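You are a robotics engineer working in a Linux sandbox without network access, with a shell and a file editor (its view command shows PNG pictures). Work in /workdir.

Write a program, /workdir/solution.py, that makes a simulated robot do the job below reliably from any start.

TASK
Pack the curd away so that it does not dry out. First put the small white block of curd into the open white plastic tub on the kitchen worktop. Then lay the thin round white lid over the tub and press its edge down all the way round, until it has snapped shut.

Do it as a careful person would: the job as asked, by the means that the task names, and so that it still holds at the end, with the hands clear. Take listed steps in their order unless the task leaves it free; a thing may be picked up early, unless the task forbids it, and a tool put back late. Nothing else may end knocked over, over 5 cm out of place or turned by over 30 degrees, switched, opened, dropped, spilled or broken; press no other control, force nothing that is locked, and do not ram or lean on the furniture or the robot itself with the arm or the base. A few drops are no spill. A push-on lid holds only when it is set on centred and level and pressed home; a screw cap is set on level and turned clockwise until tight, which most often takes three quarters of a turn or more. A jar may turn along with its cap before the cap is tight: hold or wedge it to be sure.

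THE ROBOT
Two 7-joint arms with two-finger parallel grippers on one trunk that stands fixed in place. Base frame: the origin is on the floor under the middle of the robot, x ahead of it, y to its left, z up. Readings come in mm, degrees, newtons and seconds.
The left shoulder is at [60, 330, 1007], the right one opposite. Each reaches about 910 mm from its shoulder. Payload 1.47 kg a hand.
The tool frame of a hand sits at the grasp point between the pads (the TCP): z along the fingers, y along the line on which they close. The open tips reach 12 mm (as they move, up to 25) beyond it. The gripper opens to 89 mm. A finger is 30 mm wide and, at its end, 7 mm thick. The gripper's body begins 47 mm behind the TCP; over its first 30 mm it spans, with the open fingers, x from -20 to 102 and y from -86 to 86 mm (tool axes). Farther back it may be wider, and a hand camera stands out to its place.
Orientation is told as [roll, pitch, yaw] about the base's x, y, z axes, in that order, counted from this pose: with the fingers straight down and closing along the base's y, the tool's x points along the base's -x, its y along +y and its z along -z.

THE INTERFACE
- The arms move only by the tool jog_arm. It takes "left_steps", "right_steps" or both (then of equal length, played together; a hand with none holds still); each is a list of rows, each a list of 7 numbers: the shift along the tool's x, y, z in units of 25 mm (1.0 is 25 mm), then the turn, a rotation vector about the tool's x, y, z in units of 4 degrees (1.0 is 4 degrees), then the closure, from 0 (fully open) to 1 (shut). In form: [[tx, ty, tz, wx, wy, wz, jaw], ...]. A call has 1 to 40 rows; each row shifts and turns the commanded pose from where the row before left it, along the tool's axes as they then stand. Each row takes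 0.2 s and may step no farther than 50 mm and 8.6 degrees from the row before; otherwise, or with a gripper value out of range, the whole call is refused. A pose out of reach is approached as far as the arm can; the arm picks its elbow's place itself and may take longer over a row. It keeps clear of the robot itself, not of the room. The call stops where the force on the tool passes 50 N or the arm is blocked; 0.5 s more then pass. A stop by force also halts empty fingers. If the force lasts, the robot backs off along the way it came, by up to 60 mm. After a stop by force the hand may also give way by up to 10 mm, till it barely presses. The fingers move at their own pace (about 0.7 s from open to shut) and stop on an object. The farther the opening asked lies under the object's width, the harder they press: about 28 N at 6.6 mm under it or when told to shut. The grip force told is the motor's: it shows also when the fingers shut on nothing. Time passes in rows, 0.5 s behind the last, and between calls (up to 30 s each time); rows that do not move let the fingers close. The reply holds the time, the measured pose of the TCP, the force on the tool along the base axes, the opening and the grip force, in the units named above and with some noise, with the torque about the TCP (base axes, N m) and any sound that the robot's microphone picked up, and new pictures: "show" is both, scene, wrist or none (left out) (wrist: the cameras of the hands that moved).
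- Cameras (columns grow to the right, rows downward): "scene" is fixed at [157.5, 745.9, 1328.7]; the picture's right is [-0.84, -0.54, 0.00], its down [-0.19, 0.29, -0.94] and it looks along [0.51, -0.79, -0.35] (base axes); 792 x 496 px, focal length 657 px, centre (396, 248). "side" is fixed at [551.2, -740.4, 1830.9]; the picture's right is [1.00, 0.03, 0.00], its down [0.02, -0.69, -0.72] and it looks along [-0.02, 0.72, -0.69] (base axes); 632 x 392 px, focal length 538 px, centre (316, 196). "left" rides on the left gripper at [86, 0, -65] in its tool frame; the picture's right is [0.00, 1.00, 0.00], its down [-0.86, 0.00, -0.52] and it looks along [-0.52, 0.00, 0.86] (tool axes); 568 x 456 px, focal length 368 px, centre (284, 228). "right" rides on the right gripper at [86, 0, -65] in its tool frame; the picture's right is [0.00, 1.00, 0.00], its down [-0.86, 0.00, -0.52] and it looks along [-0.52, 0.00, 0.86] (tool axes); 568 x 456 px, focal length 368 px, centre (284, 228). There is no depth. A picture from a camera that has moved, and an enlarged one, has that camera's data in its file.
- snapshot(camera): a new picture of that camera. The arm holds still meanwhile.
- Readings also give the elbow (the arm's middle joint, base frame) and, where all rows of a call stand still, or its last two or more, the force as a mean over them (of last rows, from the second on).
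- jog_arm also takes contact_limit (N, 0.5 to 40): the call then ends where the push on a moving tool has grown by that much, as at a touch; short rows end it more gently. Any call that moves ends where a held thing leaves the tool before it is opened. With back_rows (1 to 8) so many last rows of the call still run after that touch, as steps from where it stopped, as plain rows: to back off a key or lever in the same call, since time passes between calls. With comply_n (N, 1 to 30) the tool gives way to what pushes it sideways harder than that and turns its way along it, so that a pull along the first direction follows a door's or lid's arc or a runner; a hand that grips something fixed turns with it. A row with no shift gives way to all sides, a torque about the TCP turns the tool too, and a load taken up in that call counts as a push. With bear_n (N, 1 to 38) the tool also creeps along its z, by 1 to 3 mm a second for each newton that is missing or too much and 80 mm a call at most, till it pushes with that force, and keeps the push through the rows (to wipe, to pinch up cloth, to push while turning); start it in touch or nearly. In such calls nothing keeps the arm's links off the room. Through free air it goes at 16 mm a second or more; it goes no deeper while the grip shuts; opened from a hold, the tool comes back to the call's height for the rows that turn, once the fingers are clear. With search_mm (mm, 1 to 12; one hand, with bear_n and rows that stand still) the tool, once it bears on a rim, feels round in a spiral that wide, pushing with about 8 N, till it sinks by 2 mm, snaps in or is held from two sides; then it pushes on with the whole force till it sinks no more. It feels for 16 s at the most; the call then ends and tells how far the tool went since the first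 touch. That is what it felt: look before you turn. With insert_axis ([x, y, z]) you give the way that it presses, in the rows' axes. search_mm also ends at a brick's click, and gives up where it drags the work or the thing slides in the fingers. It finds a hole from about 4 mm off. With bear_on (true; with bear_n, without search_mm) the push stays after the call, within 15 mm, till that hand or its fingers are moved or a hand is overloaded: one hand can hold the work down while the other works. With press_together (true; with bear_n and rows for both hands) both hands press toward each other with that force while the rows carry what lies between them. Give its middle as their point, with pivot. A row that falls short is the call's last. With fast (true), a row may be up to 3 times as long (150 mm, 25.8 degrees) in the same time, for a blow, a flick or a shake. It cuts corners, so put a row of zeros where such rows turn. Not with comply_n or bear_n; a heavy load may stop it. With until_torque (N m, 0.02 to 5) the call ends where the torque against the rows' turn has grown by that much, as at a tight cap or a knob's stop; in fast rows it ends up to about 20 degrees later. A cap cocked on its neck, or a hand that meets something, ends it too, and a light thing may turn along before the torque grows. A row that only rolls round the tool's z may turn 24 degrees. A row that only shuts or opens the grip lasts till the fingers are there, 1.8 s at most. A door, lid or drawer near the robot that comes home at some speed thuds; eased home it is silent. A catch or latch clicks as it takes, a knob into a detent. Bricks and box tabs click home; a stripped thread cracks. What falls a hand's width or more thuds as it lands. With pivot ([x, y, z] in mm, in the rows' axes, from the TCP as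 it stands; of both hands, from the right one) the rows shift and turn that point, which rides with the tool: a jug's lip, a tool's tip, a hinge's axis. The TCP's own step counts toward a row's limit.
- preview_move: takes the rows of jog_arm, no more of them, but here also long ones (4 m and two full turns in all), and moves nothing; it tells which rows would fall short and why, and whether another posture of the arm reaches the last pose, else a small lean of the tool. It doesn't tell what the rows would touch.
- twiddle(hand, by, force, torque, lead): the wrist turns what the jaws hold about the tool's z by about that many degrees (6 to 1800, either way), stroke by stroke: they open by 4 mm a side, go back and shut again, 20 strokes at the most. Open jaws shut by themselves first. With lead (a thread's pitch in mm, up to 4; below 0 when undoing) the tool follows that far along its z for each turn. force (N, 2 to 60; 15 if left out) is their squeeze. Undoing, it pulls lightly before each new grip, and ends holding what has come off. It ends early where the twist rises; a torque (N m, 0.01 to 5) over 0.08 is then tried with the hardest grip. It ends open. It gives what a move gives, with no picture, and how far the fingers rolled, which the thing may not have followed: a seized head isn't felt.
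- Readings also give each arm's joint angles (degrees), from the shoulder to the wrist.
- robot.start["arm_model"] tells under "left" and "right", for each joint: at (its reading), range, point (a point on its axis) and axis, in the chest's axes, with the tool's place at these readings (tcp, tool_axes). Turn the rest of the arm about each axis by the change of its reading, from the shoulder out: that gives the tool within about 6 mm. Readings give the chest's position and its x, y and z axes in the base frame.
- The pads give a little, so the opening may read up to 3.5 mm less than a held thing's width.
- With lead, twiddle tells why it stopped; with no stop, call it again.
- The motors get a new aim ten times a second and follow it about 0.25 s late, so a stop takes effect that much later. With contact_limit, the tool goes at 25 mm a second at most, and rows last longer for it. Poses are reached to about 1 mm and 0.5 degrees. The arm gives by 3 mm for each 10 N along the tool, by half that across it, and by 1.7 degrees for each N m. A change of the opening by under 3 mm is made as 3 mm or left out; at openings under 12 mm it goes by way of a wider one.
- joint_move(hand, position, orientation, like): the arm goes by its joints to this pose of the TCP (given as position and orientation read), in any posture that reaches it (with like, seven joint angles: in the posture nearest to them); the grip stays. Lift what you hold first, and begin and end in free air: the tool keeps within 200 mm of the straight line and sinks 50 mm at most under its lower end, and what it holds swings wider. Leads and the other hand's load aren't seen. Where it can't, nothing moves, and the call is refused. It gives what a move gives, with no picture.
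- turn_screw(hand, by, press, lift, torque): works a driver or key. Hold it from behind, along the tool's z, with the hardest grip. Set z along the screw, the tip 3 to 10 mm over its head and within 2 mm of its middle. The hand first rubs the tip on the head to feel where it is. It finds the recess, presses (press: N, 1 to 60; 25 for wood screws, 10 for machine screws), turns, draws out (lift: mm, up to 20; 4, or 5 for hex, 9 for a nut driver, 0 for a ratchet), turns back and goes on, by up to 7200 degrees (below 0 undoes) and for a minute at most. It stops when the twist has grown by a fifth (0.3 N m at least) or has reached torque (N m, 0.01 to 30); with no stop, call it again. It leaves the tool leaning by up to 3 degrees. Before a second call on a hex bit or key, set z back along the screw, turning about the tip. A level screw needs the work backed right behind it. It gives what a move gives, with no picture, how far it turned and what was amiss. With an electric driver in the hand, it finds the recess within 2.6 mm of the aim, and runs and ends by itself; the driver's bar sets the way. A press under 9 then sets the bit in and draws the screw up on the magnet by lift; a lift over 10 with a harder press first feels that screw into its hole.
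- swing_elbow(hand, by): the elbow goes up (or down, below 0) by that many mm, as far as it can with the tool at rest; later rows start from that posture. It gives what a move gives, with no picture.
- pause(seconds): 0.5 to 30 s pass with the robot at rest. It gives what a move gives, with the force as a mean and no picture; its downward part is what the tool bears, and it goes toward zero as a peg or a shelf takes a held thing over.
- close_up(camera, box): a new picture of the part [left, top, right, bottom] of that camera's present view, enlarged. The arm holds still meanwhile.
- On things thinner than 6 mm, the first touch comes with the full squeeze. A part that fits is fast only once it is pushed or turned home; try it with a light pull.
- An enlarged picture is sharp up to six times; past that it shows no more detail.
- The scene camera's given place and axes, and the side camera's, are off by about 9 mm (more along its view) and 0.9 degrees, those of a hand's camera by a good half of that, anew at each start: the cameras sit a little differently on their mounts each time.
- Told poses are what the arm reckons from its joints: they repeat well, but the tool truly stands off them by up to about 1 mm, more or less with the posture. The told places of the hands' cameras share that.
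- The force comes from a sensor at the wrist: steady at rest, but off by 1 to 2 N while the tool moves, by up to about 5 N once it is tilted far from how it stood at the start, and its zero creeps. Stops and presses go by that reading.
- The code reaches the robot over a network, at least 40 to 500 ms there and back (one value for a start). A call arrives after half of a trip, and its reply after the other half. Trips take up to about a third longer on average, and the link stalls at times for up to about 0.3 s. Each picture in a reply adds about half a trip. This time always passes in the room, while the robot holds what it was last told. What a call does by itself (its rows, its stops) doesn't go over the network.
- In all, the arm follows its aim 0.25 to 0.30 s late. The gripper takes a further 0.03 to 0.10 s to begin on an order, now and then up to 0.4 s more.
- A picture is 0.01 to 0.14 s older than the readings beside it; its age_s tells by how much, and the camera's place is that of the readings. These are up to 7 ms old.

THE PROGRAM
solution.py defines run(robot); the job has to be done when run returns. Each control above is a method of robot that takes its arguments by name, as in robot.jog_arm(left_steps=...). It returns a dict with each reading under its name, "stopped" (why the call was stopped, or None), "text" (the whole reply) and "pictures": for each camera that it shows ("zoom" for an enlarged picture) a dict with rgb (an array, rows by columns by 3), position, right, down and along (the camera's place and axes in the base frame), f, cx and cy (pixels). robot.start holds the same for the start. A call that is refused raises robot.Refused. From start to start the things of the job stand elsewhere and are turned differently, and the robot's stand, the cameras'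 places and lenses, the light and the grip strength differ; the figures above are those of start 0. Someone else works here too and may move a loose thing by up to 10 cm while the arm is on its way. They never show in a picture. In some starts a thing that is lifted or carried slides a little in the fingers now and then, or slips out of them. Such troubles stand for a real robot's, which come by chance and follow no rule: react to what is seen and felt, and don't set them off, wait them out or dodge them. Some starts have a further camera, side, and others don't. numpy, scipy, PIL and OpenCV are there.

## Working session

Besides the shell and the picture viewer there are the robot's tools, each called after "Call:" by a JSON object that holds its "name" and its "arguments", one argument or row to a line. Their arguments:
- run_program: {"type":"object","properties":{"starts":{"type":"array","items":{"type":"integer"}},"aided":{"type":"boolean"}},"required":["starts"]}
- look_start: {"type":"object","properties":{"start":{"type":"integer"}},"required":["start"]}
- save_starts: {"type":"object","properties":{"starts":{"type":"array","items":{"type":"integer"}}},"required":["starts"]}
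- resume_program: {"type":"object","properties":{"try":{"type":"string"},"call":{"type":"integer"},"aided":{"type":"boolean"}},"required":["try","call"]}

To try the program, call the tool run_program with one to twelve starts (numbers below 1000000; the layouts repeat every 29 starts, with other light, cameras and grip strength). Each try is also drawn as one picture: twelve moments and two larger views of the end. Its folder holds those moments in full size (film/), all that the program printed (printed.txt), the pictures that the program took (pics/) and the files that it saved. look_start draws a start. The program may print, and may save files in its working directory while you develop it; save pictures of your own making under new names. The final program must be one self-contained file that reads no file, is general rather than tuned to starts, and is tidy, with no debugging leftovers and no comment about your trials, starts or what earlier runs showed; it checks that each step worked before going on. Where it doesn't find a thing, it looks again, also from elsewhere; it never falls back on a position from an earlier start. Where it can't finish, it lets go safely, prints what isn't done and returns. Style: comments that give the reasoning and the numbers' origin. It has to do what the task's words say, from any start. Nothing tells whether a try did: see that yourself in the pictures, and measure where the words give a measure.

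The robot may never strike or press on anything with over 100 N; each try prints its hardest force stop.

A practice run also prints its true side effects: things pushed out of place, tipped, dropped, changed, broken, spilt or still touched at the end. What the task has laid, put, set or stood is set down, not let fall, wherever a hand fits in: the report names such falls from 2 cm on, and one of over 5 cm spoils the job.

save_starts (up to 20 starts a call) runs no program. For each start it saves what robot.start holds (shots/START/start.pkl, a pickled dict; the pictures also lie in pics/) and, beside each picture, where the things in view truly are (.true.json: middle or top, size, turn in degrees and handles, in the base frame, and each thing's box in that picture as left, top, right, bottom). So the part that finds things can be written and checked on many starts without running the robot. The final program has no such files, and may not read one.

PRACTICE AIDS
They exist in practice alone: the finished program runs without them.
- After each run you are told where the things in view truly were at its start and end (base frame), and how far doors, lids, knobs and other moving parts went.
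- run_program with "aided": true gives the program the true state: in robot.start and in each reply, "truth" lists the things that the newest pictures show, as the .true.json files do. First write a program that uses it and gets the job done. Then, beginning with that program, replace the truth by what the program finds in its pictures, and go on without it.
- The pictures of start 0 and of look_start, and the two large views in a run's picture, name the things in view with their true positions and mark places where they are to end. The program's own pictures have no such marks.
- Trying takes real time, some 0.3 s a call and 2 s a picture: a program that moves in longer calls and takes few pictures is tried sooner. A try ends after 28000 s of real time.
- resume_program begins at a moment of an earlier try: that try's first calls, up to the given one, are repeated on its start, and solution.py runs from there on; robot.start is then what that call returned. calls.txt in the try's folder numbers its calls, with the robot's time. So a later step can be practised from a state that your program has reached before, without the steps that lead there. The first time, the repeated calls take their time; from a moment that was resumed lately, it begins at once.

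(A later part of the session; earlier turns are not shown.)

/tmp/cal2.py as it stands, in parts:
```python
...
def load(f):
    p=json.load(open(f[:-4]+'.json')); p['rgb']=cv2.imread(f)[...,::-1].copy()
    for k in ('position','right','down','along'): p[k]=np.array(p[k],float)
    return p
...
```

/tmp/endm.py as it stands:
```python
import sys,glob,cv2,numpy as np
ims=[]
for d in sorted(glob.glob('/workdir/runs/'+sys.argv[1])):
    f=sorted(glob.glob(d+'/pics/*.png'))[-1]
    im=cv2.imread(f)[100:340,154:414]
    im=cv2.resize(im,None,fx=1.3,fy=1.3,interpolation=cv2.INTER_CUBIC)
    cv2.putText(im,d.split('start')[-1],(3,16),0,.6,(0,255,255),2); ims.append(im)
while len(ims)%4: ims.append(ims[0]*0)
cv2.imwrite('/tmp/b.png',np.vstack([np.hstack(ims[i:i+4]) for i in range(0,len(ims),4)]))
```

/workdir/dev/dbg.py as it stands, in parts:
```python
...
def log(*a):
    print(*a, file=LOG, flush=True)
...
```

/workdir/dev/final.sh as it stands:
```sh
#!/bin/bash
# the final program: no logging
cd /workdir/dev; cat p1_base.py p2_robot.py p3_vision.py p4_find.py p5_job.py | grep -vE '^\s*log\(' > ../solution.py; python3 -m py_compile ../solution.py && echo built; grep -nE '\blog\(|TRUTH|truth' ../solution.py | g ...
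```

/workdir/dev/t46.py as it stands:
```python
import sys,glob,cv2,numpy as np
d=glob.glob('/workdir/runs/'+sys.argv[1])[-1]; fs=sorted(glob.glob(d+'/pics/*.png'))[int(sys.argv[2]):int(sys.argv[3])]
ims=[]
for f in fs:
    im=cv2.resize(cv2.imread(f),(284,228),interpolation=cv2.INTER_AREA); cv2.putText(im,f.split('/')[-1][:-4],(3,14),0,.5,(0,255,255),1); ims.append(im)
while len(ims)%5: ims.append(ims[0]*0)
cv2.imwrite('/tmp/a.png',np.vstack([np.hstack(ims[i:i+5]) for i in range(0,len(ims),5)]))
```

Call:
{"name": "run_program", "arguments": {
  "starts": [3094,3084,3089,3093,3096,3085,3079,3083,3073,3090],
  "aided": true
}}

```text
start 3094: the program ran to its end; ended at 271 s after 174 calls; force stops 0; side effects: none; picture: runs/096_start3094/film.png
truly, at the start (base frame, mm): curd block middle [707.0, 321.0, 850.0], turned 149.0 degrees; cream tub middle [821.0, 145.0, 891.0], turned -117.0 degrees; honey jar lid middle [660.0, 616.0, 936.0], turned -120.0 degrees
truly, at the end (base frame, mm): curd block middle [834.0, 142.0, 854.0], turned -96.0 degrees; cheese tub top [820.0, 144.0, 834.0], turned -117.0 degrees; cream tub middle [820.0, 144.0, 891.0], turned -117.0 degrees; honey jar lid middle [660.0, 616.0, 936.0], turned -120.0 degrees
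truly, parts that move: far kitchen drawer slides from 0 (shut) to 343 (open) mm: 0 at the start, 0 to 0 on the way, 0 at the end; stereo tuning knob turns from 0 (shut) to 270 (open) degrees: 0 at the start, 0 to 0 on the way, 0 at the end; stereo volume knob turns from 0 (shut) to 240 (open) degrees: 0 at the start, 0 to 0 on the way, 0 at the end; far cassette flap turns from 0 (shut) to 38 (open) degrees: -0 at the start, -0 to -0 on the way, -0 at the end; stereo power knob turns from 0 (shut) to 70 (open) degrees: 0 at the start, 0 to 0 on the way, 0 at the end; near cassette flap turns from 0 (shut) to 38 (open) degrees: -0 at the start, -0 to -0 on the way, -0 at the end; middle kitchen drawer slides from 0 (shut) to 343 (open) mm: 0 at the start, 0 to 0 on the way, 0 at the end; fourth wall cupboard door turns from 0 (shut) to 100 (open) degrees: 0 at the start, 0 to 0 on the way, 0 at the end
Trying again: injected doubt.
The curd is in the tub; the lid has snapped shut and is pressed down all the way round.

start 3084: the program ran to its end; ended at 233 s after 180 calls; force stops 0; side effects: none; picture: runs/096_start3084/film.png
truly, at the start (base frame, mm): curd block middle [734.0, 174.0, 850.0], turned -174.0 degrees; cheese tub top [747.0, -57.0, 834.0], turned 102.0 degrees; cream tub middle [747.0, -57.0, 891.0], turned 102.0 degrees; honey jar lid middle [660.0, 391.0, 936.0], turned -120.0 degrees; low crate middle [685.0, 481.0, 915.0], turned -90.0 degrees; honey jar middle [660.0, 391.0, 883.0], turned -120.0 degrees
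truly, at the end (base frame, mm): curd block middle [773.0, -71.0, 854.0], turned -27.0 degrees; cheese tub top [747.0, -59.0, 834.0], turned 101.0 degrees; cream tub middle [747.0, -59.0, 891.0], turned 101.0 degrees; honey jar lid middle [660.0, 391.0, 936.0], turned -120.0 degrees; low crate middle [685.0, 481.0, 915.0], turned -90.0 degrees; honey jar middle [660.0, 391.0, 883.0], turned -120.0 degrees
truly, parts that move: stereo tuning knob turns from 0 (shut) to 270 (open) degrees: 0 at the start, 0 to 0 on the way, 0 at the end; far cassette flap turns from 0 (shut) to 38 (open) degrees: -0 at the start, -0 to -0 on the way, -0 at the end; stereo volume knob turns from 0 (shut) to 240 (open) degrees: 0 at the start, 0 to 0 on the way, 0 at the end; stereo power knob turns from 0 (shut) to 70 (open) degrees: 0 at the start, 0 to 0 on the way, 0 at the end; near cassette flap turns from 0 (shut) to 38 (open) degrees: -0 at the start, -0 to -0 on the way, -0 at the end; far kitchen drawer slides from 0 (shut) to 343 (open) mm: 0 at the start, 0 to 0 on the way, 0 at the end; middle kitchen drawer slides from 0 (shut) to 343 (open) mm: 0 at the start, 0 to 0 on the way, 0 at the end; near kitchen drawer slides from 0 (shut) to 343 (open) mm: 0 at the start, 0 to 0 on the way, 0 at the end
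Trying again: injected doubt.
The curd is in the tub; the lid has snapped shut and is pressed down all the way round.

start 3089: the program ran to its end; ended at 309 s after 215 calls; force stops 0; side effects: none; picture: runs/096_start3089/film.png
truly, at the start (base frame, mm): curd block middle [791.0, 89.0, 850.0], turned -37.0 degrees; cream tub middle [633.0, 80.0, 891.0], turned -30.0 degrees; stereo tuning knob middle [777.0, 203.0, 1020.0], turned to 0.0 degrees (shut 0.0, open 270.0)
truly, at the end (base frame, mm): curd block middle [633.0, 91.0, 859.0], turned 69.0 degrees; cream tub middle [633.0, 80.0, 891.0], turned -30.0 degrees; stereo tuning knob middle [777.0, 203.0, 1020.0], turned to 0.0 degrees (shut 0.0, open 270.0)
truly, parts that move: stereo tuning knob turns from 0 (shut) to 270 (open) degrees: 0 at the start, 0 to 0 on the way, 0 at the end; far kitchen drawer slides from 0 (shut) to 343 (open) mm: 0 at the start, 0 to 0 on the way, 0 at the end; stereo volume knob turns from 0 (shut) to 240 (open) degrees: 0 at the start, 0 to 0 on the way, 0 at the end; far cassette flap turns from 0 (shut) to 38 (open) degrees: -0 at the start, -0 to -0 on the way, -0 at the end; stereo power knob turns from 0 (shut) to 70 (open) degrees: 0 at the start, 0 to 0 on the way, 0 at the end; near cassette flap turns from 0 (shut) to 38 (open) degrees: -0 at the start, -0 to -0 on the way, -0 at the end; middle kitchen drawer slides from 0 (shut) to 343 (open) mm: 0 at the start, 0 to 0 on the way, 0 at the end
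Trying again: injected doubt.
The curd is in the tub; the lid has snapped shut and is pressed down all the way round.

start 3093: the program ran to its end; ended at 207 s after 146 calls; force stops 0; side effects: none; picture: runs/096_start3093/film.png
truly, at the start (base frame, mm): curd block middle [682.0, 324.0, 850.0], turned 53.0 degrees; cheese tub top [669.0, 157.0, 834.0], turned -34.0 degrees; cream tub middle [669.0, 157.0, 891.0], turned -34.0 degrees
truly, at the end (base frame, mm): curd block middle [694.0, 147.0, 854.0], turned 164.0 degrees; cheese tub top [670.0, 158.0, 834.0], turned -33.0 degrees; cream tub middle [670.0, 158.0, 891.0], turned -33.0 degrees
truly, parts that move: far kitchen drawer slides from 0 (shut) to 343 (open) mm: 0 at the start, 0 to 0 on the way, 0 at the end; stereo tuning knob turns from 0 (shut) to 270 (open) degrees: 0 at the start, 0 to 0 on the way, 0 at the end; stereo volume knob turns from 0 (shut) to 240 (open) degrees: 0 at the start, 0 to 0 on the way, 0 at the end; stereo power knob turns from 0 (shut) to 70 (open) degrees: 0 at the start, 0 to 0 on the way, 0 at the end; far cassette flap turns from 0 (shut) to 38 (open) degrees: -0 at the start, -0 to -0 on the way, -0 at the end; near cassette flap turns from 0 (shut) to 38 (open) degrees: -0 at the start, -0 to -0 on the way, -0 at the end; middle kitchen drawer slides from 0 (shut) to 343 (open) mm: 0 at the start, 0 to 0 on the way, 0 at the end; near kitchen drawer slides from 0 (shut) to 343 (open) mm: 0 at the start, 0 to 0 on the way, 0 at the end
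Trying again: injected doubt.
The curd is in the tub; the lid has snapped shut and is pressed down all the way round.

start 3096: the program ran to its end; ended at 347 s after 246 calls; force stops 0; side effects: none; picture: runs/096_start3096/film.png
truly, at the start (base frame, mm): curd block middle [604.0, 265.0, 850.0], turned -160.0 degrees; cream tub middle [677.0, 33.0, 891.0], turned 15.0 degrees; stereo tuning knob middle [777.0, 127.0, 1020.0], turned to 0.0 degrees (shut 0.0, open 270.0)
truly, at the end (base frame, mm): curd block middle [692.0, 18.0, 854.0], turned -133.0 degrees; cheese tub top [676.0, 32.0, 834.0], turned 16.0 degrees; cream tub middle [676.0, 32.0, 891.0], turned 16.0 degrees; stereo tuning knob middle [777.0, 127.0, 1020.0], turned to 0.0 degrees (shut 0.0, open 270.0)
truly, parts that move: stereo tuning knob turns from 0 (shut) to 270 (open) degrees: 0 at the start, 0 to 0 on the way, 0 at the end; stereo volume knob turns from 0 (shut) to 240 (open) degrees: 0 at the start, 0 to 0 on the way, 0 at the end; stereo power knob turns from 0 (shut) to 70 (open) degrees: 0 at the start, 0 to 0 on the way, 0 at the end; far cassette flap turns from 0 (shut) to 38 (open) degrees: -0 at the start, -0 to -0 on the way, -0 at the end; near cassette flap turns from 0 (shut) to 38 (open) degrees: -0 at the start, -0 to -0 on the way, -0 at the end; middle kitchen drawer slides from 0 (shut) to 343 (open) mm: 0 at the start, 0 to 0 on the way, 0 at the end; far kitchen drawer slides from 0 (shut) to 343 (open) mm: 0 at the start, 0 to 0 on the way, 0 at the end; near kitchen drawer slides from 0 (shut) to 343 (open) mm: 0 at the start, 0 to 0 on the way, 0 at the end
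Trying again: what the left hand held slipped out.
Trying again: what the left hand held slipped out.
Trying again: the curd is no longer where it was.
Trying again: injected doubt.
The curd is in the tub; the lid has snapped shut and is pressed down all the way round.

start 3085: the program ran to its end; ended at 245 s after 152 calls; force stops 0; side effects: none; picture: runs/096_start3085/film.png
truly, at the start (base frame, mm): curd block middle [654.0, 239.0, 850.0], turned 59.0 degrees; cream tub middle [602.0, 22.0, 891.0], turned -109.0 degrees
truly, at the end (base frame, mm): curd block middle [623.0, 7.0, 854.0], turned 153.0 degrees; cheese tub top [602.0, 22.0, 834.0], turned -109.0 degrees; cream tub middle [602.0, 22.0, 891.0], turned -109.0 degrees
truly, parts that move: stereo tuning knob turns from 0 (shut) to 270 (open) degrees: 0 at the start, 0 to 0 on the way, 0 at the end; far kitchen drawer slides from 0 (shut) to 343 (open) mm: 0 at the start, 0 to 0 on the way, 0 at the end; stereo volume knob turns from 0 (shut) to 240 (open) degrees: 0 at the start, 0 to 0 on the way, 0 at the end; stereo power knob turns from 0 (shut) to 70 (open) degrees: 0 at the start, 0 to 0 on the way, 0 at the end; far cassette flap turns from 0 (shut) to 38 (open) degrees: -0 at the start, -0 to -0 on the way, -0 at the end; near cassette flap turns from 0 (shut) to 38 (open) degrees: -0 at the start, -0 to -0 on the way, -0 at the end; middle kitchen drawer slides from 0 (shut) to 343 (open) mm: 0 at the start, 0 to 0 on the way, 0 at the end
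Trying again: injected doubt.
The curd is in the tub; the lid has snapped shut and is pressed down all the way round.

start 3079: the program ran to its end; ended at 299 s after 224 calls; force stops 0; side effects: none; picture: runs/096_start3079/film.png
truly, at the start (base frame, mm): curd block middle [820.0, 85.0, 850.0], turned -23.0 degrees; cheese tub top [575.0, 26.0, 834.0], turned 180.0 degrees; cream tub middle [575.0, 26.0, 891.0], turned 180.0 degrees
truly, at the end (base frame, mm): curd block middle [570.0, 23.0, 854.0], turned -64.0 degrees; cheese tub top [575.0, 26.0, 834.0], turned 180.0 degrees; cream tub middle [575.0, 26.0, 891.0], turned 180.0 degrees
truly, parts that move: stereo tuning knob turns from 0 (shut) to 270 (open) degrees: 0 at the start, 0 to 0 on the way, 0 at the end; far kitchen drawer slides from 0 (shut) to 343 (open) mm: 0 at the start, 0 to 0 on the way, 0 at the end; stereo volume knob turns from 0 (shut) to 240 (open) degrees: 0 at the start, 0 to 0 on the way, 0 at the end; stereo power knob turns from 0 (shut) to 70 (open) degrees: 0 at the start, 0 to 0 on the way, 0 at the end; far cassette flap turns from 0 (shut) to 38 (open) degrees: -0 at the start, -0 to -0 on the way, -0 at the end; near cassette flap turns from 0 (shut) to 38 (open) degrees: -0 at the start, -0 to -0 on the way, -0 at the end; middle kitchen drawer slides from 0 (shut) to 343 (open) mm: 0 at the start, 0 to 0 on the way, 0 at the end
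Trying again: what the left hand held slipped out.
The curd is in the tub; the lid has snapped shut and is pressed down all the way round.

start 3083: the program ran to its end; ended at 338 s after 196 calls; force stops 0; side effects: none; picture: runs/096_start3083/film.png
truly, at the start (base frame, mm): curd block middle [791.0, 43.0, 850.0], turned -168.0 degrees; cream tub middle [603.0, 77.0, 891.0], turned 9.0 degrees; honey jar lid middle [610.0, 452.0, 936.0], turned -120.0 degrees
truly, at the end (base frame, mm): curd block middle [620.0, 57.0, 854.0], turned -69.0 degrees; cheese tub top [604.0, 78.0, 834.0], turned 9.0 degrees; cream tub middle [604.0, 78.0, 891.0], turned 9.0 degrees; honey jar lid middle [610.0, 452.0, 936.0], turned -120.0 degrees
truly, parts that move: stereo tuning knob turns from 0 (shut) to 270 (open) degrees: 0 at the start, 0 to 0 on the way, 0 at the end; far kitchen drawer slides from 0 (shut) to 343 (open) mm: 0 at the start, 0 to 0 on the way, 0 at the end; stereo volume knob turns from 0 (shut) to 240 (open) degrees: 0 at the start, 0 to 0 on the way, 0 at the end; stereo power knob turns from 0 (shut) to 70 (open) degrees: 0 at the start, 0 to 0 on the way, 0 at the end; far cassette flap turns from 0 (shut) to 38 (open) degrees: -0 at the start, -0 to -0 on the way, -0 at the end; near cassette flap turns from 0 (shut) to 38 (open) degrees: -0 at the start, -0 to -0 on the way, -0 at the end; middle kitchen drawer slides from 0 (shut) to 343 (open) mm: 0 at the start, 0 to 0 on the way, 0 at the end
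Trying again: the curd is no longer where it was.
Trying again: injected doubt.
The curd is in the tub; the lid has snapped shut and is pressed down all the way round.

start 3073: the program ran to its end; ended at 343 s after 236 calls; force stops 0; side effects: none; picture: runs/096_start3073/film.png
truly, at the start (base frame, mm): curd block middle [742.0, 340.0, 850.0], turned -165.0 degrees; cheese tub top [664.0, 207.0, 834.0], turned -167.0 degrees; cream tub middle [664.0, 207.0, 891.0], turned -167.0 degrees; cream tub cap middle [630.0, -150.0, 835.0], turned 180.0 degrees
truly, at the end (base frame, mm): curd block middle [684.0, 200.0, 854.0], turned -43.0 degrees; cheese tub top [663.0, 209.0, 834.0], turned -167.0 degrees; cream tub middle [663.0, 209.0, 891.0], turned -167.0 degrees; cream tub cap middle [630.0, -150.0, 835.0], turned 180.0 degrees
truly, parts that move: far kitchen drawer slides from 0 (shut) to 343 (open) mm: 0 at the start, 0 to 0 on the way, 0 at the end; stereo tuning knob turns from 0 (shut) to 270 (open) degrees: 0 at the start, 0 to 0 on the way, 0 at the end; stereo volume knob turns from 0 (shut) to 240 (open) degrees: 0 at the start, 0 to 0 on the way, 0 at the end; far cassette flap turns from 0 (shut) to 38 (open) degrees: -0 at the start, -0 to -0 on the way, -0 at the end; stereo power knob turns from 0 (shut) to 70 (open) degrees: 0 at the start, 0 to 0 on the way, 0 at the end; near cassette flap turns from 0 (shut) to 38 (open) degrees: -0 at the start, -0 to -0 on the way, -0 at the end; middle kitchen drawer slides from 0 (shut) to 343 (open) mm: 0 at the start, 0 to 0 on the way, 0 at the end
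Trying again: what the left hand held slipped out.
Trying again: injected doubt.
The curd is in the tub; the lid has snapped shut and is pressed down all the way round.

start 3090: the program ran to its end; ended at 269 s after 182 calls; force stops 0; side effects: none; picture: runs/096_start3090/film.png
truly, at the start (base frame, mm): curd block middle [712.0, 261.0, 850.0], turned 171.0 degrees; cream tub middle [701.0, 24.0, 891.0], turned 98.0 degrees; honey jar lid middle [660.0, 533.0, 936.0], turned -120.0 degrees
truly, at the end (base frame, mm): curd block middle [727.0, 6.0, 854.0], turned -131.0 degrees; cheese tub top [703.0, 24.0, 834.0], turned 97.0 degrees; cream tub middle [703.0, 24.0, 891.0], turned 97.0 degrees; honey jar lid middle [660.0, 533.0, 936.0], turned -120.0 degrees
truly, parts that move: stereo tuning knob turns from 0 (shut) to 270 (open) degrees: 0 at the start, 0 to 0 on the way, 0 at the end; stereo volume knob turns from 0 (shut) to 240 (open) degrees: 0 at the start, 0 to 0 on the way, 0 at the end; far cassette flap turns from 0 (shut) to 38 (open) degrees: -0 at the start, -0 to -0 on the way, -0 at the end; stereo power knob turns from 0 (shut) to 70 (open) degrees: 0 at the start, 0 to 0 on the way, 0 at the end; near cassette flap turns from 0 (shut) to 38 (open) degrees: -0 at the start, -0 to -0 on the way, -0 at the end; middle kitchen drawer slides from 0 (shut) to 343 (open) mm: 0 at the start, 0 to 0 on the way, 0 at the end; far kitchen drawer slides from 0 (shut) to 343 (open) mm: 0 at the start, 0 to 0 on the way, 0 at the end; near kitchen drawer slides from 0 (shut) to 343 (open) mm: 0 at the start, 0 to 0 on the way, 0 at the end
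Trying again: injected doubt.
The curd is in the tub; the lid has snapped shut and is pressed down all the way round.
```

```bash
cd /workdir; python3 - <<'E'
import glob,re,numpy as np,pickle
A=[]
for d in sorted(glob.glob('runs/096_*')):
    L=open(d+'/log.txt').read().split('\n')
    F=[float(next(x for x in L[i::-1] if x.startswith('squeeze')).split()[3]) for i,l in enumerate(L) if l=='final']; A+=F
    edge=pickle.load(open(sorted(glob.glob(d+'/v*.pkl'))[-1],'rb'))['room'][0]
    i0=max(i for i,l in enumerate(L) if l=='final'); P=[]
    for l in L[i0:]:
        m=re.match(r'(\d+) (\S+) \w t(\d+) p (\S+) o \S+ F (\S+) w (\S+) ff (\S+)',l)
        if m and 'lower_curd>grip' in m[2]: break
        if m and 'picture' not in m[2] and 'check' not in m[2] and 'holds' not in m[2]: P.append('%s%.0f'%('J' if 'transfer' in m[2] else '',float(m[4].split(',')[0])-edge))
    print(d[-4:],np.round(F[7:],1),' '.join(P),'|',[re.sub(r'\s+',' ',l)[4:36] for l in L if l.startswith('rim')][-1:])
print(len(A),np.percentile(A,[0,10,50,90,100]).round(2))
E
sed -i 's/0\[6-9\]\*/096*/' /tmp/sl.py; python3 /tmp/sl.py | grep -v "'ok'" | head; grep -n -B1 -A12 "^final" runs/096_start3096/log.txt | sed -n '/take_curd>move/,+3p' | cut -c1-210 | head -24
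```

```text
3073 [2.4 2.4] 167 167 139 138 138 138 100 144 143 144 144 | ['[-1.18286181 0.14841631] 0.50833']
3079 [2.3] 288 238 50 49 49 49 J15 16 J-171 J-178 | ['[-0.30427442 0.4474664 ] 0.625 0']
3083 [3.1] 222 221 78 77 77 77 42 93 93 94 93 | ['[0.75940827 1.77536718] 0.525 0.']
3084 [2.6] 158 110 165 165 165 165 J115 J65 J108 J137 181 182 182 181 | ['[0.76851525 0.12956817] 0.566666']
3085 [2.5] 127 128 76 76 75 74 42 87 86 88 87 | ['[-0.01824011 0.25859042] 0.53333']
3089 [2.9] 264 264 214 109 110 110 110 71 120 120 121 121 | ['[-1.40132756 0.49719627] 0.54166']
3090 [2.6] 137 138 131 131 131 129 91 137 137 137 137 | ['[ 0.65053424 -0.33084469] 0.5416']
3093 [3.4] 157 157 144 146 146 145 105 153 154 152 153 | ['[ 0.40041177 -1.09627177] 0.5833']
3094 [2.9] 132 133 J205 J255 256 256 256 207 256 257 256 256 | ['[ 1.40342487 -0.75938142] 0.4583']
3096 [2.5 2.7 3. ] 120 120 120 150 150 150 150 115 162 162 162 162 | ['[2.60815185 0.1796532 ] 0.516666']
83 [2.3  2.37 2.6  3.1  5.33]
('096_start3073', 0, 2.4, 'SLIP@take_curd:z946.9', [1.7, 0.1])
('096_start3079', 0, 2.33, 'SLIP@pack_curd:z956.0', [2.2, 2.5, 1.7, 2.0, 0.0])
('096_start3089', 0, 2.9, 'SLIP@carry:z1021.3', [2.0, 1.7, 1.1, 1.2, 1.2, 1.7, 1.3])
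('096_start3096', 0, 2.53, 'SLIP@take_curd:z977.4', [2.0, 0.0])
('096_start3096', 1, 2.7, 'SLIP@take_curd:z955.3', [2.3, 0.0])
0 2.1 0 0
2.1 2.5 3 2
2.5 3 5 2
3 3.5 2 0
3.5 9 0 0
130-144 take_curd>move>line l t193 p 603.4,261.5,877.6 o -0.5,-8.2,110.5 F 0.1,0.5,-1.4 w 46.1 ff 2.0  | ock 603.0,261.0,863.0 t1 y-165.0 | tub 677.0,33.0,891.0 t0 y15.0
131-145 take_curd>move>line l t195 p 604.8,261.3,977.4 o -0.7,-8.0,110.6 F 0.5,0.1,0.0 w 45.1 ff 0.0 STOP | ock 605.0,261.0,850.0 t0 y-163.0 | tub 677.0,33.0,891.0 t0 y15.0
132-   >> ['stopped in row 8 (left hand): the held thing left the tool; the commanded pose is now the measured one']
133-FAILED what the left hand held slipped out
160-176 take_curd>move>line l t236 p 605.0,257.7,878.2 o -0.3,-7.7,110.9 F 0.4,0.2,-1.4 w 45.4 ff 2.3  | ock 604.0,261.0,865.0 t0 y-165.0 | tub 677.0,33.0,891.0 t0 y15.0
161-177 take_curd>move>line l t238 p 605.8,257.8,955.3 o -0.3,-7.7,110.9 F 0.5,0.3,-0.2 w 44.5 ff 0.0 STOP | ock 591.0,263.0,850.0 t0 y-160.0 | tub 677.0,33.0,891.0 t0 y15.0
162-   >> ['stopped in row 6 (left hand): the held thing left the tool; the commanded pose is now the measured one']
163-FAILED what the left hand held slipped out
210-220 take_curd>move>line l t296 p 645.6,260.9,874.3 o -0.4,-8.3,111.1 F 0.5,-0.2,-1.1 w 45.4 ff 2.0 STOP | ock 644.0,263.0,859.0 t5 y-165.0 | tub 677.0,33.0,891.0 t0 y15.0
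211-   >> ['stopped in row 4 (left hand): the held thing left the tool; the commanded pose is now the measured one']
212-222 take_curd>move>line l t298 p 645.7,261.0,877.9 o -0.4,-8.3,111.1 F 0.4,0.0,-1.0 w 45.4 ff 2.6  | ock 645.0,263.0,863.0 t5 y-165.0 | tub 677.0,33.0,891.0 t0 y15.0
213-223 take_curd>move>line l t301 p 645.4,262.1,1020.5 o -0.4,-8.3,111.1 F 0.5,-0.1,-1.1 w 45.4 ff 1.8  | ock 644.0,264.0,1005.0 t5 y-165.0 | tub 677.0,33.0,891.0 t0 y15.0
```

```bash
cd /workdir/dev; ./final.sh; awk 'length>120' ../solution.py; cp ../solution.py final_f.py.txt; diff final_e.py.txt ../solution.py
```

```text
built
459a460,461
>             # What is held stays well over the worktop, so that it does not fall to the floor if it slips.
>             front = self.room.edge + 70 - axes[0] @ self.load[hand][:, :3].mean(0) if self.holds(hand) else 0.0
462c464,465
<                 aside = arm.solve(np.array([min(position[0], x), position[1], max(position[2], z)]), axes, q)
---
>                 place = np.array([min(position[0], max(x, front)), position[1], max(position[2], z)])
>                 aside = arm.solve(place, axes, q)
507a511,521
>     def carry(self, hand, joints, margin, onward=(), **what):
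>         """To this posture with a load: slowly and straight, so that what slips is not flung; else by the joints.
> 
>         The straight way counts as free if it keeps `margin` from the room, `onward` positions included.
>         """
>         position, axes = self.arms[hand].forward(joints)[:2]
>         if self.sweep(hand, self.joints(hand), [position, *onward], axes=axes, **what) > margin:
>             self.move(hand, position, axes, step=15.0)
>         else:
>             self.transfer(hand, joints)
> 
548c562,566
<                 if joints is not None:
---
>                 if joints is None:
>                     continue
>                 if self.holds(hand):
>                     self.carry(hand, joints, 10.0)
>                 else:
550,552c568,569
<                     if not self.holds(hand):    # open fingers leave the middle of the picture free
<                         self.grip(hand, OPEN)
<                     return self.picture(hand)
---
>                     self.grip(hand, OPEN)    # open fingers leave the middle of the picture free
>                 return self.picture(hand)
1161c1178
<         """Grip a curd of this width with about 2.5 N.
---
>         """Grip a curd of this width with 2.3 to 3.5 N.
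1163,1164c1180,1182
<         It weighs 1.3 N and is held from 1.5 N on. It dents from 7 N on, which the jaws reach when
<         they bounce on a grip of 4 N, or step on while in touch: so each try starts from clear of it.
---
>         It weighs 1.3 N and is held from 1.5 N on, and the grip eases by 0.6 N once it hangs. It dents
>         from 7 N on, which the jaws reach when they bounce on a grip of over 4 N, or step on while in
>         touch: so each try starts from clear of it, and the steps are small.
1171c1189
<             if force > 1.8:
---
>             if force > 2.3:
1173c1191
<             asked -= 1.5 * (2.5 - force)
---
>             asked -= 1.5 * (2.7 - force)
1232,1236c1250
<         above = self.arms[hand].forward(over)[0]
<         if self.sweep(hand, self.joints(hand), [above, inside], axes=axes, tub=False) > 6:
<             self.move(hand, above, axes, step=15.0)    # slowly: a curd that slips should not be flung at the tub
<         else:
<             self.transfer(hand, over)
---
>         self.carry(hand, over, 6.0, [inside], tub=False)
1238,1240c1252,1256
<         height = above[2]
<         # Look for the rim once with the curd just above it, and again before letting go.
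<         for z, step in ((height - 22, 10.0), (inside[2] + 35, 5.0)):
---
>         height = self.arms[hand].forward(over)[0][2]
>         # Look for the rim once with the curd just above it, and again before letting go. From less
>         # than 45 mm above it, a camera sees the rim too much edge-on to tell its place.
>         lowest = RIM + 45 - axes[2] @ CAMERA
>         for z, step in ((max(height - 22, lowest), 10.0), (max(inside[2] + 35, lowest), 5.0)):
```

Call:
{"name": "run_program", "arguments": {
  "starts": [3097,3098,3099,3100,3101,3102,3103,3104,3105,3106,3107,3123]
}}

```text
start 3097: the program ran to its end; ended at 428 s after 215 calls; force stops 0; side effects: none; picture: runs/097_start3097/film.png
truly, at the start (base frame, mm): curd block middle [554.0, 315.0, 850.0], turned 37.0 degrees; cheese tub top [650.0, 158.0, 834.0], turned -163.0 degrees; cream tub middle [650.0, 158.0, 891.0], turned -163.0 degrees; cream tub cap middle [630.0, -100.0, 835.0], turned 180.0 degrees; stereo tuning knob middle [777.0, 283.0, 1020.0], turned to 0.0 degrees (shut 0.0, open 270.0)
truly, at the end (base frame, mm): curd block middle [635.0, 164.0, 854.0], turned 39.0 degrees; cheese tub top [649.0, 155.0, 834.0], turned -160.0 degrees; cream tub middle [649.0, 155.0, 891.0], turned -160.0 degrees; cream tub cap middle [649.0, 155.0, 951.0], turned -175.0 degrees; stereo tuning knob middle [777.0, 283.0, 1020.0], turned to 0.0 degrees (shut 0.0, open 270.0)
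truly, parts that move: stereo tuning knob turns from 0 (shut) to 270 (open) degrees: 0 at the start, 0 to 0 on the way, 0 at the end; far kitchen drawer slides from 0 (shut) to 343 (open) mm: 0 at the start, 0 to 0 on the way, 0 at the end; stereo volume knob turns from 0 (shut) to 240 (open) degrees: 0 at the start, 0 to 0 on the way, 0 at the end; far cassette flap turns from 0 (shut) to 38 (open) degrees: -0 at the start, -0 to -0 on the way, -0 at the end; stereo power knob turns from 0 (shut) to 70 (open) degrees: 0 at the start, 0 to 0 on the way, 0 at the end; near cassette flap turns from 0 (shut) to 38 (open) degrees: -0 at the start, -0 to -0 on the way, -0 at the end; middle kitchen drawer slides from 0 (shut) to 343 (open) mm: 0 at the start, 0 to 0 on the way, 0 at the end; near kitchen drawer slides from 0 (shut) to 343 (open) mm: 0 at the start, 0 to 0 on the way, 0 at the end
The curd is in the tub; the lid has snapped shut and is pressed down all the way round.

start 3098: the program ran to its end; ended at 348 s after 172 calls; force stops 0; side effects: none; picture: runs/097_start3098/film.png
truly, at the start (base frame, mm): curd block middle [695.0, 307.0, 850.0], turned 100.0 degrees; cream tub middle [712.0, 11.0, 891.0], turned 0.0 degrees
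truly, at the end (base frame, mm): curd block middle [722.0, 3.0, 854.0], turned 51.0 degrees; cream tub middle [712.0, 9.0, 891.0], turned 0.0 degrees
truly, parts that move: far kitchen drawer slides from 0 (shut) to 343 (open) mm: 0 at the start, 0 to 0 on the way, 0 at the end; stereo tuning knob turns from 0 (shut) to 270 (open) degrees: 0 at the start, 0 to 0 on the way, 0 at the end; stereo volume knob turns from 0 (shut) to 240 (open) degrees: 0 at the start, 0 to 0 on the way, 0 at the end; stereo power knob turns from 0 (shut) to 70 (open) degrees: 0 at the start, 0 to 0 on the way, 0 at the end; far cassette flap turns from 0 (shut) to 38 (open) degrees: -0 at the start, -0 to -0 on the way, -0 at the end; near cassette flap turns from 0 (shut) to 38 (open) degrees: -0 at the start, -0 to -0 on the way, -0 at the end; middle kitchen drawer slides from 0 (shut) to 343 (open) mm: 0 at the start, 0 to 0 on the way, 0 at the end
The curd is in the tub; the lid has snapped shut and is pressed down all the way round.

start 3099: the program ran to its end; ended at 430 s after 193 calls; force stops 0; side effects: none; picture: runs/097_start3099/film.png
truly, at the start (base frame, mm): curd block middle [749.0, 269.0, 850.0], turned -62.0 degrees; cream tub middle [728.0, 44.0, 891.0], turned -171.0 degrees
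truly, at the end (base frame, mm): curd block middle [706.0, 54.0, 854.0], turned -59.0 degrees; cream tub middle [726.0, 42.0, 891.0], turned -172.0 degrees
truly, parts that move: stereo tuning knob turns from 0 (shut) to 270 (open) degrees: 0 at the start, 0 to 0 on the way, 0 at the end; stereo volume knob turns from 0 (shut) to 240 (open) degrees: 0 at the start, 0 to 0 on the way, 0 at the end; stereo power knob turns from 0 (shut) to 70 (open) degrees: 0 at the start, 0 to 0 on the way, 0 at the end; far cassette flap turns from 0 (shut) to 38 (open) degrees: -0 at the start, -0 to -0 on the way, -0 at the end; near cassette flap turns from 0 (shut) to 38 (open) degrees: -0 at the start, -0 to -0 on the way, -0 at the end; middle kitchen drawer slides from 0 (shut) to 343 (open) mm: 0 at the start, 0 to 0 on the way, 0 at the end; far kitchen drawer slides from 0 (shut) to 343 (open) mm: 0 at the start, 0 to 0 on the way, 0 at the end; near kitchen drawer slides from 0 (shut) to 343 (open) mm: 0 at the start, 0 to 0 on the way, 0 at the end
Trying again: the curd is no longer where it was.
The curd is in the tub; the lid has snapped shut and is pressed down all the way round.

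start 3100: the program ran to its end; ended at 308 s after 171 calls; force stops 0; side effects: none; picture: runs/097_start3100/film.png
truly, at the start (base frame, mm): curd block middle [628.0, 374.0, 850.0], turned 35.0 degrees; cream tub middle [641.0, 146.0, 891.0], turned 152.0 degrees
truly, at the end (base frame, mm): curd block middle [648.0, 124.0, 854.0], turned 60.0 degrees; cream tub middle [645.0, 143.0, 891.0], turned 153.0 degrees; cream tub cap middle [645.0, 144.0, 952.0], turned -180.0 degrees
truly, parts that move: far kitchen drawer slides from 0 (shut) to 343 (open) mm: 0 at the start, 0 to 0 on the way, 0 at the end; stereo tuning knob turns from 0 (shut) to 270 (open) degrees: 0 at the start, 0 to 0 on the way, 0 at the end; stereo volume knob turns from 0 (shut) to 240 (open) degrees: 0 at the start, 0 to 0 on the way, 0 at the end; far cassette flap turns from 0 (shut) to 38 (open) degrees: -0 at the start, -0 to -0 on the way, -0 at the end; stereo power knob turns from 0 (shut) to 70 (open) degrees: 0 at the start, 0 to 0 on the way, 0 at the end; near cassette flap turns from 0 (shut) to 38 (open) degrees: -0 at the start, -0 to -0 on the way, -0 at the end; middle kitchen drawer slides from 0 (shut) to 343 (open) mm: 0 at the start, 0 to 0 on the way, 0 at the end; near kitchen drawer slides from 0 (shut) to 343 (open) mm: 0 at the start, 0 to 0 on the way, 0 at the end
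The curd is in the tub; the lid has snapped shut and is pressed down all the way round.

start 3101: the program ran to its end; ended at 388 s after 204 calls; force stops 0; side effects: none; picture: runs/097_start3101/film.png
truly, at the start (base frame, mm): curd block middle [699.0, 347.0, 850.0], turned -103.0 degrees; cream tub middle [670.0, 139.0, 891.0], turned 168.0 degrees; cream tub cap middle [680.0, -150.0, 835.0], turned 180.0 degrees
truly, at the end (base frame, mm): curd block middle [689.0, 131.0, 854.0], turned -102.0 degrees; cream tub middle [671.0, 136.0, 891.0], turned 168.0 degrees; cream tub cap middle [671.0, 136.0, 951.0], turned -165.0 degrees
truly, parts that move: far kitchen drawer slides from 0 (shut) to 343 (open) mm: 0 at the start, 0 to 0 on the way, 0 at the end; stereo tuning knob turns from 0 (shut) to 270 (open) degrees: 0 at the start, 0 to 0 on the way, 0 at the end; stereo volume knob turns from 0 (shut) to 240 (open) degrees: 0 at the start, 0 to 0 on the way, 0 at the end; far cassette flap turns from 0 (shut) to 38 (open) degrees: -0 at the start, -0 to -0 on the way, -0 at the end; stereo power knob turns from 0 (shut) to 70 (open) degrees: 0 at the start, 0 to 0 on the way, 0 at the end; near cassette flap turns from 0 (shut) to 38 (open) degrees: -0 at the start, -0 to -0 on the way, -0 at the end; middle kitchen drawer slides from 0 (shut) to 343 (open) mm: 0 at the start, 0 to 0 on the way, 0 at the end; near kitchen drawer slides from 0 (shut) to 343 (open) mm: 0 at the start, 0 to 0 on the way, 0 at the end
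The curd is in the tub; the lid has snapped shut and is pressed down all the way round.

start 3102: the program ran to its end; ended at 482 s after 255 calls; force stops 0; side effects: none; picture: runs/097_start3102/film.png
truly, at the start (base frame, mm): curd block middle [742.0, 340.0, 850.0], turned -165.0 degrees; cream tub middle [664.0, 207.0, 891.0], turned -168.0 degrees; cream tub cap middle [630.0, -150.0, 835.0], turned 180.0 degrees; stereo tuning knob middle [777.0, 272.0, 1020.0], turned to 0.0 degrees (shut 0.0, open 270.0); stereo volume knob middle [778.0, 367.0, 1020.0], turned to 0.0 degrees (shut 0.0, open 240.0)
truly, at the end (base frame, mm): curd block middle [659.0, 213.0, 854.0], turned -171.0 degrees; cream tub middle [661.0, 207.0, 891.0], turned -177.0 degrees; cream tub cap middle [661.0, 206.0, 952.0], turned -173.0 degrees; stereo tuning knob middle [777.0, 272.0, 1020.0], turned to 0.0 degrees (shut 0.0, open 270.0); stereo volume knob middle [778.0, 367.0, 1020.0], turned to 0.0 degrees (shut 0.0, open 240.0)
truly, parts that move: stereo tuning knob turns from 0 (shut) to 270 (open) degrees: 0 at the start, 0 to 0 on the way, 0 at the end; stereo volume knob turns from 0 (shut) to 240 (open) degrees: 0 at the start, 0 to 0 on the way, 0 at the end; far kitchen drawer slides from 0 (shut) to 343 (open) mm: 0 at the start, 0 to 0 on the way, 0 at the end; far cassette flap turns from 0 (shut) to 38 (open) degrees: -0 at the start, -0 to -0 on the way, -0 at the end; stereo power knob turns from 0 (shut) to 70 (open) degrees: 0 at the start, 0 to 0 on the way, 0 at the end; near cassette flap turns from 0 (shut) to 38 (open) degrees: -0 at the start, -0 to -0 on the way, -0 at the end; middle kitchen drawer slides from 0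 (shut) to 343 (open) mm: 0 at the start, 0 to 0 on the way, 0 at the end; near kitchen drawer slides from 0 (shut) to 343 (open) mm: 0 at the start, 0 to 0 on the way, 0 at the end
The curd is in the tub; the lid has snapped shut and is pressed down all the way round.

start 3103: the program ran to its end; ended at 333 s after 168 calls; force stops 0; side effects: none; picture: runs/097_start3103/film.png
truly, at the start (base frame, mm): curd block middle [677.0, 315.0, 850.0], turned -87.0 degrees; cream tub middle [632.0, 72.0, 891.0], turned -109.0 degrees; cream tub cap middle [630.0, -100.0, 835.0], turned 180.0 degrees
truly, at the end (base frame, mm): curd block middle [637.0, 69.0, 854.0], turned -90.0 degrees; cream tub middle [637.0, 68.0, 891.0], turned -108.0 degrees; cream tub cap middle [637.0, 68.0, 951.0], turned -179.0 degrees
truly, parts that move: far kitchen drawer slides from 0 (shut) to 343 (open) mm: 0 at the start, 0 to 0 on the way, 0 at the end; stereo tuning knob turns from 0 (shut) to 270 (open) degrees: 0 at the start, 0 to 0 on the way, 0 at the end; stereo volume knob turns from 0 (shut) to 240 (open) degrees: 0 at the start, 0 to 0 on the way, 0 at the end; far cassette flap turns from 0 (shut) to 38 (open) degrees: -0 at the start, -0 to -0 on the way, -0 at the end; stereo power knob turns from 0 (shut) to 70 (open) degrees: 0 at the start, 0 to 0 on the way, 0 at the end; near cassette flap turns from 0 (shut) to 38 (open) degrees: -0 at the start, -0 to -0 on the way, -0 at the end; middle kitchen drawer slides from 0 (shut) to 343 (open) mm: 0 at the start, 0 to 0 on the way, 0 at the end
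The curd is in the tub; the lid has snapped shut and is pressed down all the way round.

start 3104: the program ran to its end; ended at 419 s after 214 calls; force stops 0; side effects: none; picture: runs/097_start3104/film.png
truly, at the start (base frame, mm): curd block middle [745.0, 194.0, 850.0], turned 2.0 degrees; cream tub middle [642.0, -3.0, 891.0], turned -147.0 degrees
truly, at the end (base frame, mm): curd block middle [631.0, 8.0, 854.0], turned 4.0 degrees; cream tub middle [641.0, -1.0, 891.0], turned -146.0 degrees; cream tub cap middle [641.0, -1.0, 951.0], turned -176.0 degrees
truly, parts that move: stereo tuning knob turns from 0 (shut) to 270 (open) degrees: 0 at the start, 0 to 0 on the way, 0 at the end; far kitchen drawer slides from 0 (shut) to 343 (open) mm: 0 at the start, 0 to 0 on the way, 0 at the end; stereo volume knob turns from 0 (shut) to 240 (open) degrees: 0 at the start, 0 to 0 on the way, 0 at the end; stereo power knob turns from 0 (shut) to 70 (open) degrees: 0 at the start, 0 to 0 on the way, 0 at the end; far cassette flap turns from 0 (shut) to 38 (open) degrees: -0 at the start, -0 to -0 on the way, -0 at the end; near cassette flap turns from 0 (shut) to 38 (open) degrees: -0 at the start, -0 to -0 on the way, -0 at the end; middle kitchen drawer slides from 0 (shut) to 343 (open) mm: 0 at the start, 0 to 0 on the way, 0 at the end
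The curd is in the tub; the lid has snapped shut and is pressed down all the way round.

start 3105: the program ran to its end; ended at 348 s after 181 calls; force stops 0; side effects: none; picture: runs/097_start3105/film.png
truly, at the start (base frame, mm): curd block middle [569.0, 349.0, 850.0], turned -48.0 degrees; cream tub middle [638.0, 61.0, 891.0], turned -174.0 degrees
truly, at the end (base frame, mm): curd block middle [616.0, 52.0, 854.0], turned -29.0 degrees; cream tub middle [641.0, 56.0, 891.0], turned -174.0 degrees; cream tub cap middle [641.0, 56.0, 952.0], turned 180.0 degrees
truly, parts that move: far kitchen drawer slides from 0 (shut) to 343 (open) mm: 0 at the start, 0 to 0 on the way, 0 at the end; stereo tuning knob turns from 0 (shut) to 270 (open) degrees: 0 at the start, 0 to 0 on the way, 0 at the end; stereo volume knob turns from 0 (shut) to 240 (open) degrees: 0 at the start, 0 to 0 on the way, 0 at the end; far cassette flap turns from 0 (shut) to 38 (open) degrees: -0 at the start, -0 to -0 on the way, -0 at the end; stereo power knob turns from 0 (shut) to 70 (open) degrees: 0 at the start, 0 to 0 on the way, 0 at the end; near cassette flap turns from 0 (shut) to 38 (open) degrees: -0 at the start, -0 to -0 on the way, -0 at the end; middle kitchen drawer slides from 0 (shut) to 343 (open) mm: 0 at the start, 0 to 0 on the way, 0 at the end; near kitchen drawer slides from 0 (shut) to 343 (open) mm: 0 at the start, 0 to 0 on the way, 0 at the end
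Trying again: the curd is no longer where it was.
The curd is in the tub; the lid has snapped shut and is pressed down all the way round.

start 3106: the program ran to its end; ended at 419 s after 217 calls; force stops 0; side effects: none; picture: runs/097_start3106/film.png
truly, at the start (base frame, mm): curd block middle [619.0, 267.0, 850.0], turned 180.0 degrees; cream tub middle [648.0, 125.0, 891.0], turned 33.0 degrees
truly, at the end (base frame, mm): curd block middle [654.0, 143.0, 854.0], turned 167.0 degrees; cream tub middle [651.0, 121.0, 891.0], turned 33.0 degrees; cream tub cap middle [651.0, 121.0, 952.0], turned -176.0 degrees
truly, parts that move: far kitchen drawer slides from 0 (shut) to 343 (open) mm: 0 at the start, 0 to 0 on the way, 0 at the end; stereo tuning knob turns from 0 (shut) to 270 (open) degrees: 0 at the start, 0 to 0 on the way, 0 at the end; stereo volume knob turns from 0 (shut) to 240 (open) degrees: 0 at the start, 0 to 0 on the way, 0 at the end; stereo power knob turns from 0 (shut) to 70 (open) degrees: 0 at the start, 0 to 0 on the way, 0 at the end; far cassette flap turns from 0 (shut) to 38 (open) degrees: -0 at the start, -0 to -0 on the way, -0 at the end; near cassette flap turns from 0 (shut) to 38 (open) degrees: -0 at the start, -0 to -0 on the way, -0 at the end; middle kitchen drawer slides from 0 (shut) to 343 (open) mm: 0 at the start, 0 to 0 on the way, 0 at the end
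The curd is in the tub; the lid has snapped shut and is pressed down all the way round.

start 3107: the program ran to its end; ended at 363 s after 168 calls; force stops 0; side effects: none; picture: runs/097_start3107/film.png
truly, at the start (base frame, mm): curd block middle [648.0, 327.0, 850.0], turned 108.0 degrees; cream tub middle [605.0, 157.0, 891.0], turned -31.0 degrees; cream tub cap middle [630.0, -100.0, 835.0], turned 180.0 degrees
truly, at the end (base frame, mm): curd block middle [597.0, 146.0, 854.0], turned 107.0 degrees; cream tub middle [607.0, 154.0, 891.0], turned -30.0 degrees; cream tub cap middle [607.0, 154.0, 951.0], turned 178.0 degrees
truly, parts that move: far kitchen drawer slides from 0 (shut) to 343 (open) mm: 0 at the start, 0 to 0 on the way, 0 at the end; stereo tuning knob turns from 0 (shut) to 270 (open) degrees: 0 at the start, 0 to 0 on the way, 0 at the end; stereo volume knob turns from 0 (shut) to 240 (open) degrees: 0 at the start, 0 to 0 on the way, 0 at the end; far cassette flap turns from 0 (shut) to 38 (open) degrees: -0 at the start, -0 to -0 on the way, -0 at the end; stereo power knob turns from 0 (shut) to 70 (open) degrees: 0 at the start, 0 to 0 on the way, 0 at the end; near cassette flap turns from 0 (shut) to 38 (open) degrees: -0 at the start, -0 to -0 on the way, -0 at the end; middle kitchen drawer slides from 0 (shut) to 343 (open) mm: 0 at the start, 0 to 0 on the way, 0 at the end
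The curd is in the tub; the lid has snapped shut and is pressed down all the way round.

start 3123: the program ran to its end; ended at 473 s after 235 calls; force stops 0; side effects: none; picture: runs/097_start3123/film.png
truly, at the start (base frame, mm): curd block middle [707.0, 321.0, 850.0], turned 149.0 degrees; cheese tub top [821.0, 145.0, 834.0], turned -117.0 degrees; cream tub middle [821.0, 145.0, 891.0], turned -117.0 degrees
truly, at the end (base frame, mm): curd block middle [817.0, 137.0, 854.0], turned -104.0 degrees; cream tub middle [796.0, 143.0, 891.0], turned -117.0 degrees
truly, parts that move: far kitchen drawer slides from 0 (shut) to 343 (open) mm: 0 at the start, 0 to 0 on the way, 0 at the end; stereo tuning knob turns from 0 (shut) to 270 (open) degrees: 0 at the start, 0 to 0 on the way, 0 at the end; stereo volume knob turns from 0 (shut) to 240 (open) degrees: 0 at the start, 0 to 0 on the way, 0 at the end; far cassette flap turns from 0 (shut) to 38 (open) degrees: -0 at the start, -0 to -0 on the way, -0 at the end; stereo power knob turns from 0 (shut) to 70 (open) degrees: 0 at the start, 0 to 0 on the way, 0 at the end; near cassette flap turns from 0 (shut) to 38 (open) degrees: -0 at the start, -0 to -0 on the way, -0 at the end; middle kitchen drawer slides from 0 (shut) to 343 (open) mm: 0 at the start, 0 to 0 on the way, 0 at the end; fourth wall cupboard door turns from 0 (shut) to 100 (open) degrees: 0 at the start, 0 to 0 on the way, 0 at the end
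Trying again: the tub stands where the lid cannot be brought.
The curd is in the tub; the lid has snapped shut and is pressed down all the way round.
```

```bash
cd /workdir; python3 /tmp/endm.py '097_*'; python3 dev/t46.py '097_start3123' 24 44
```

```text
(no output)
```

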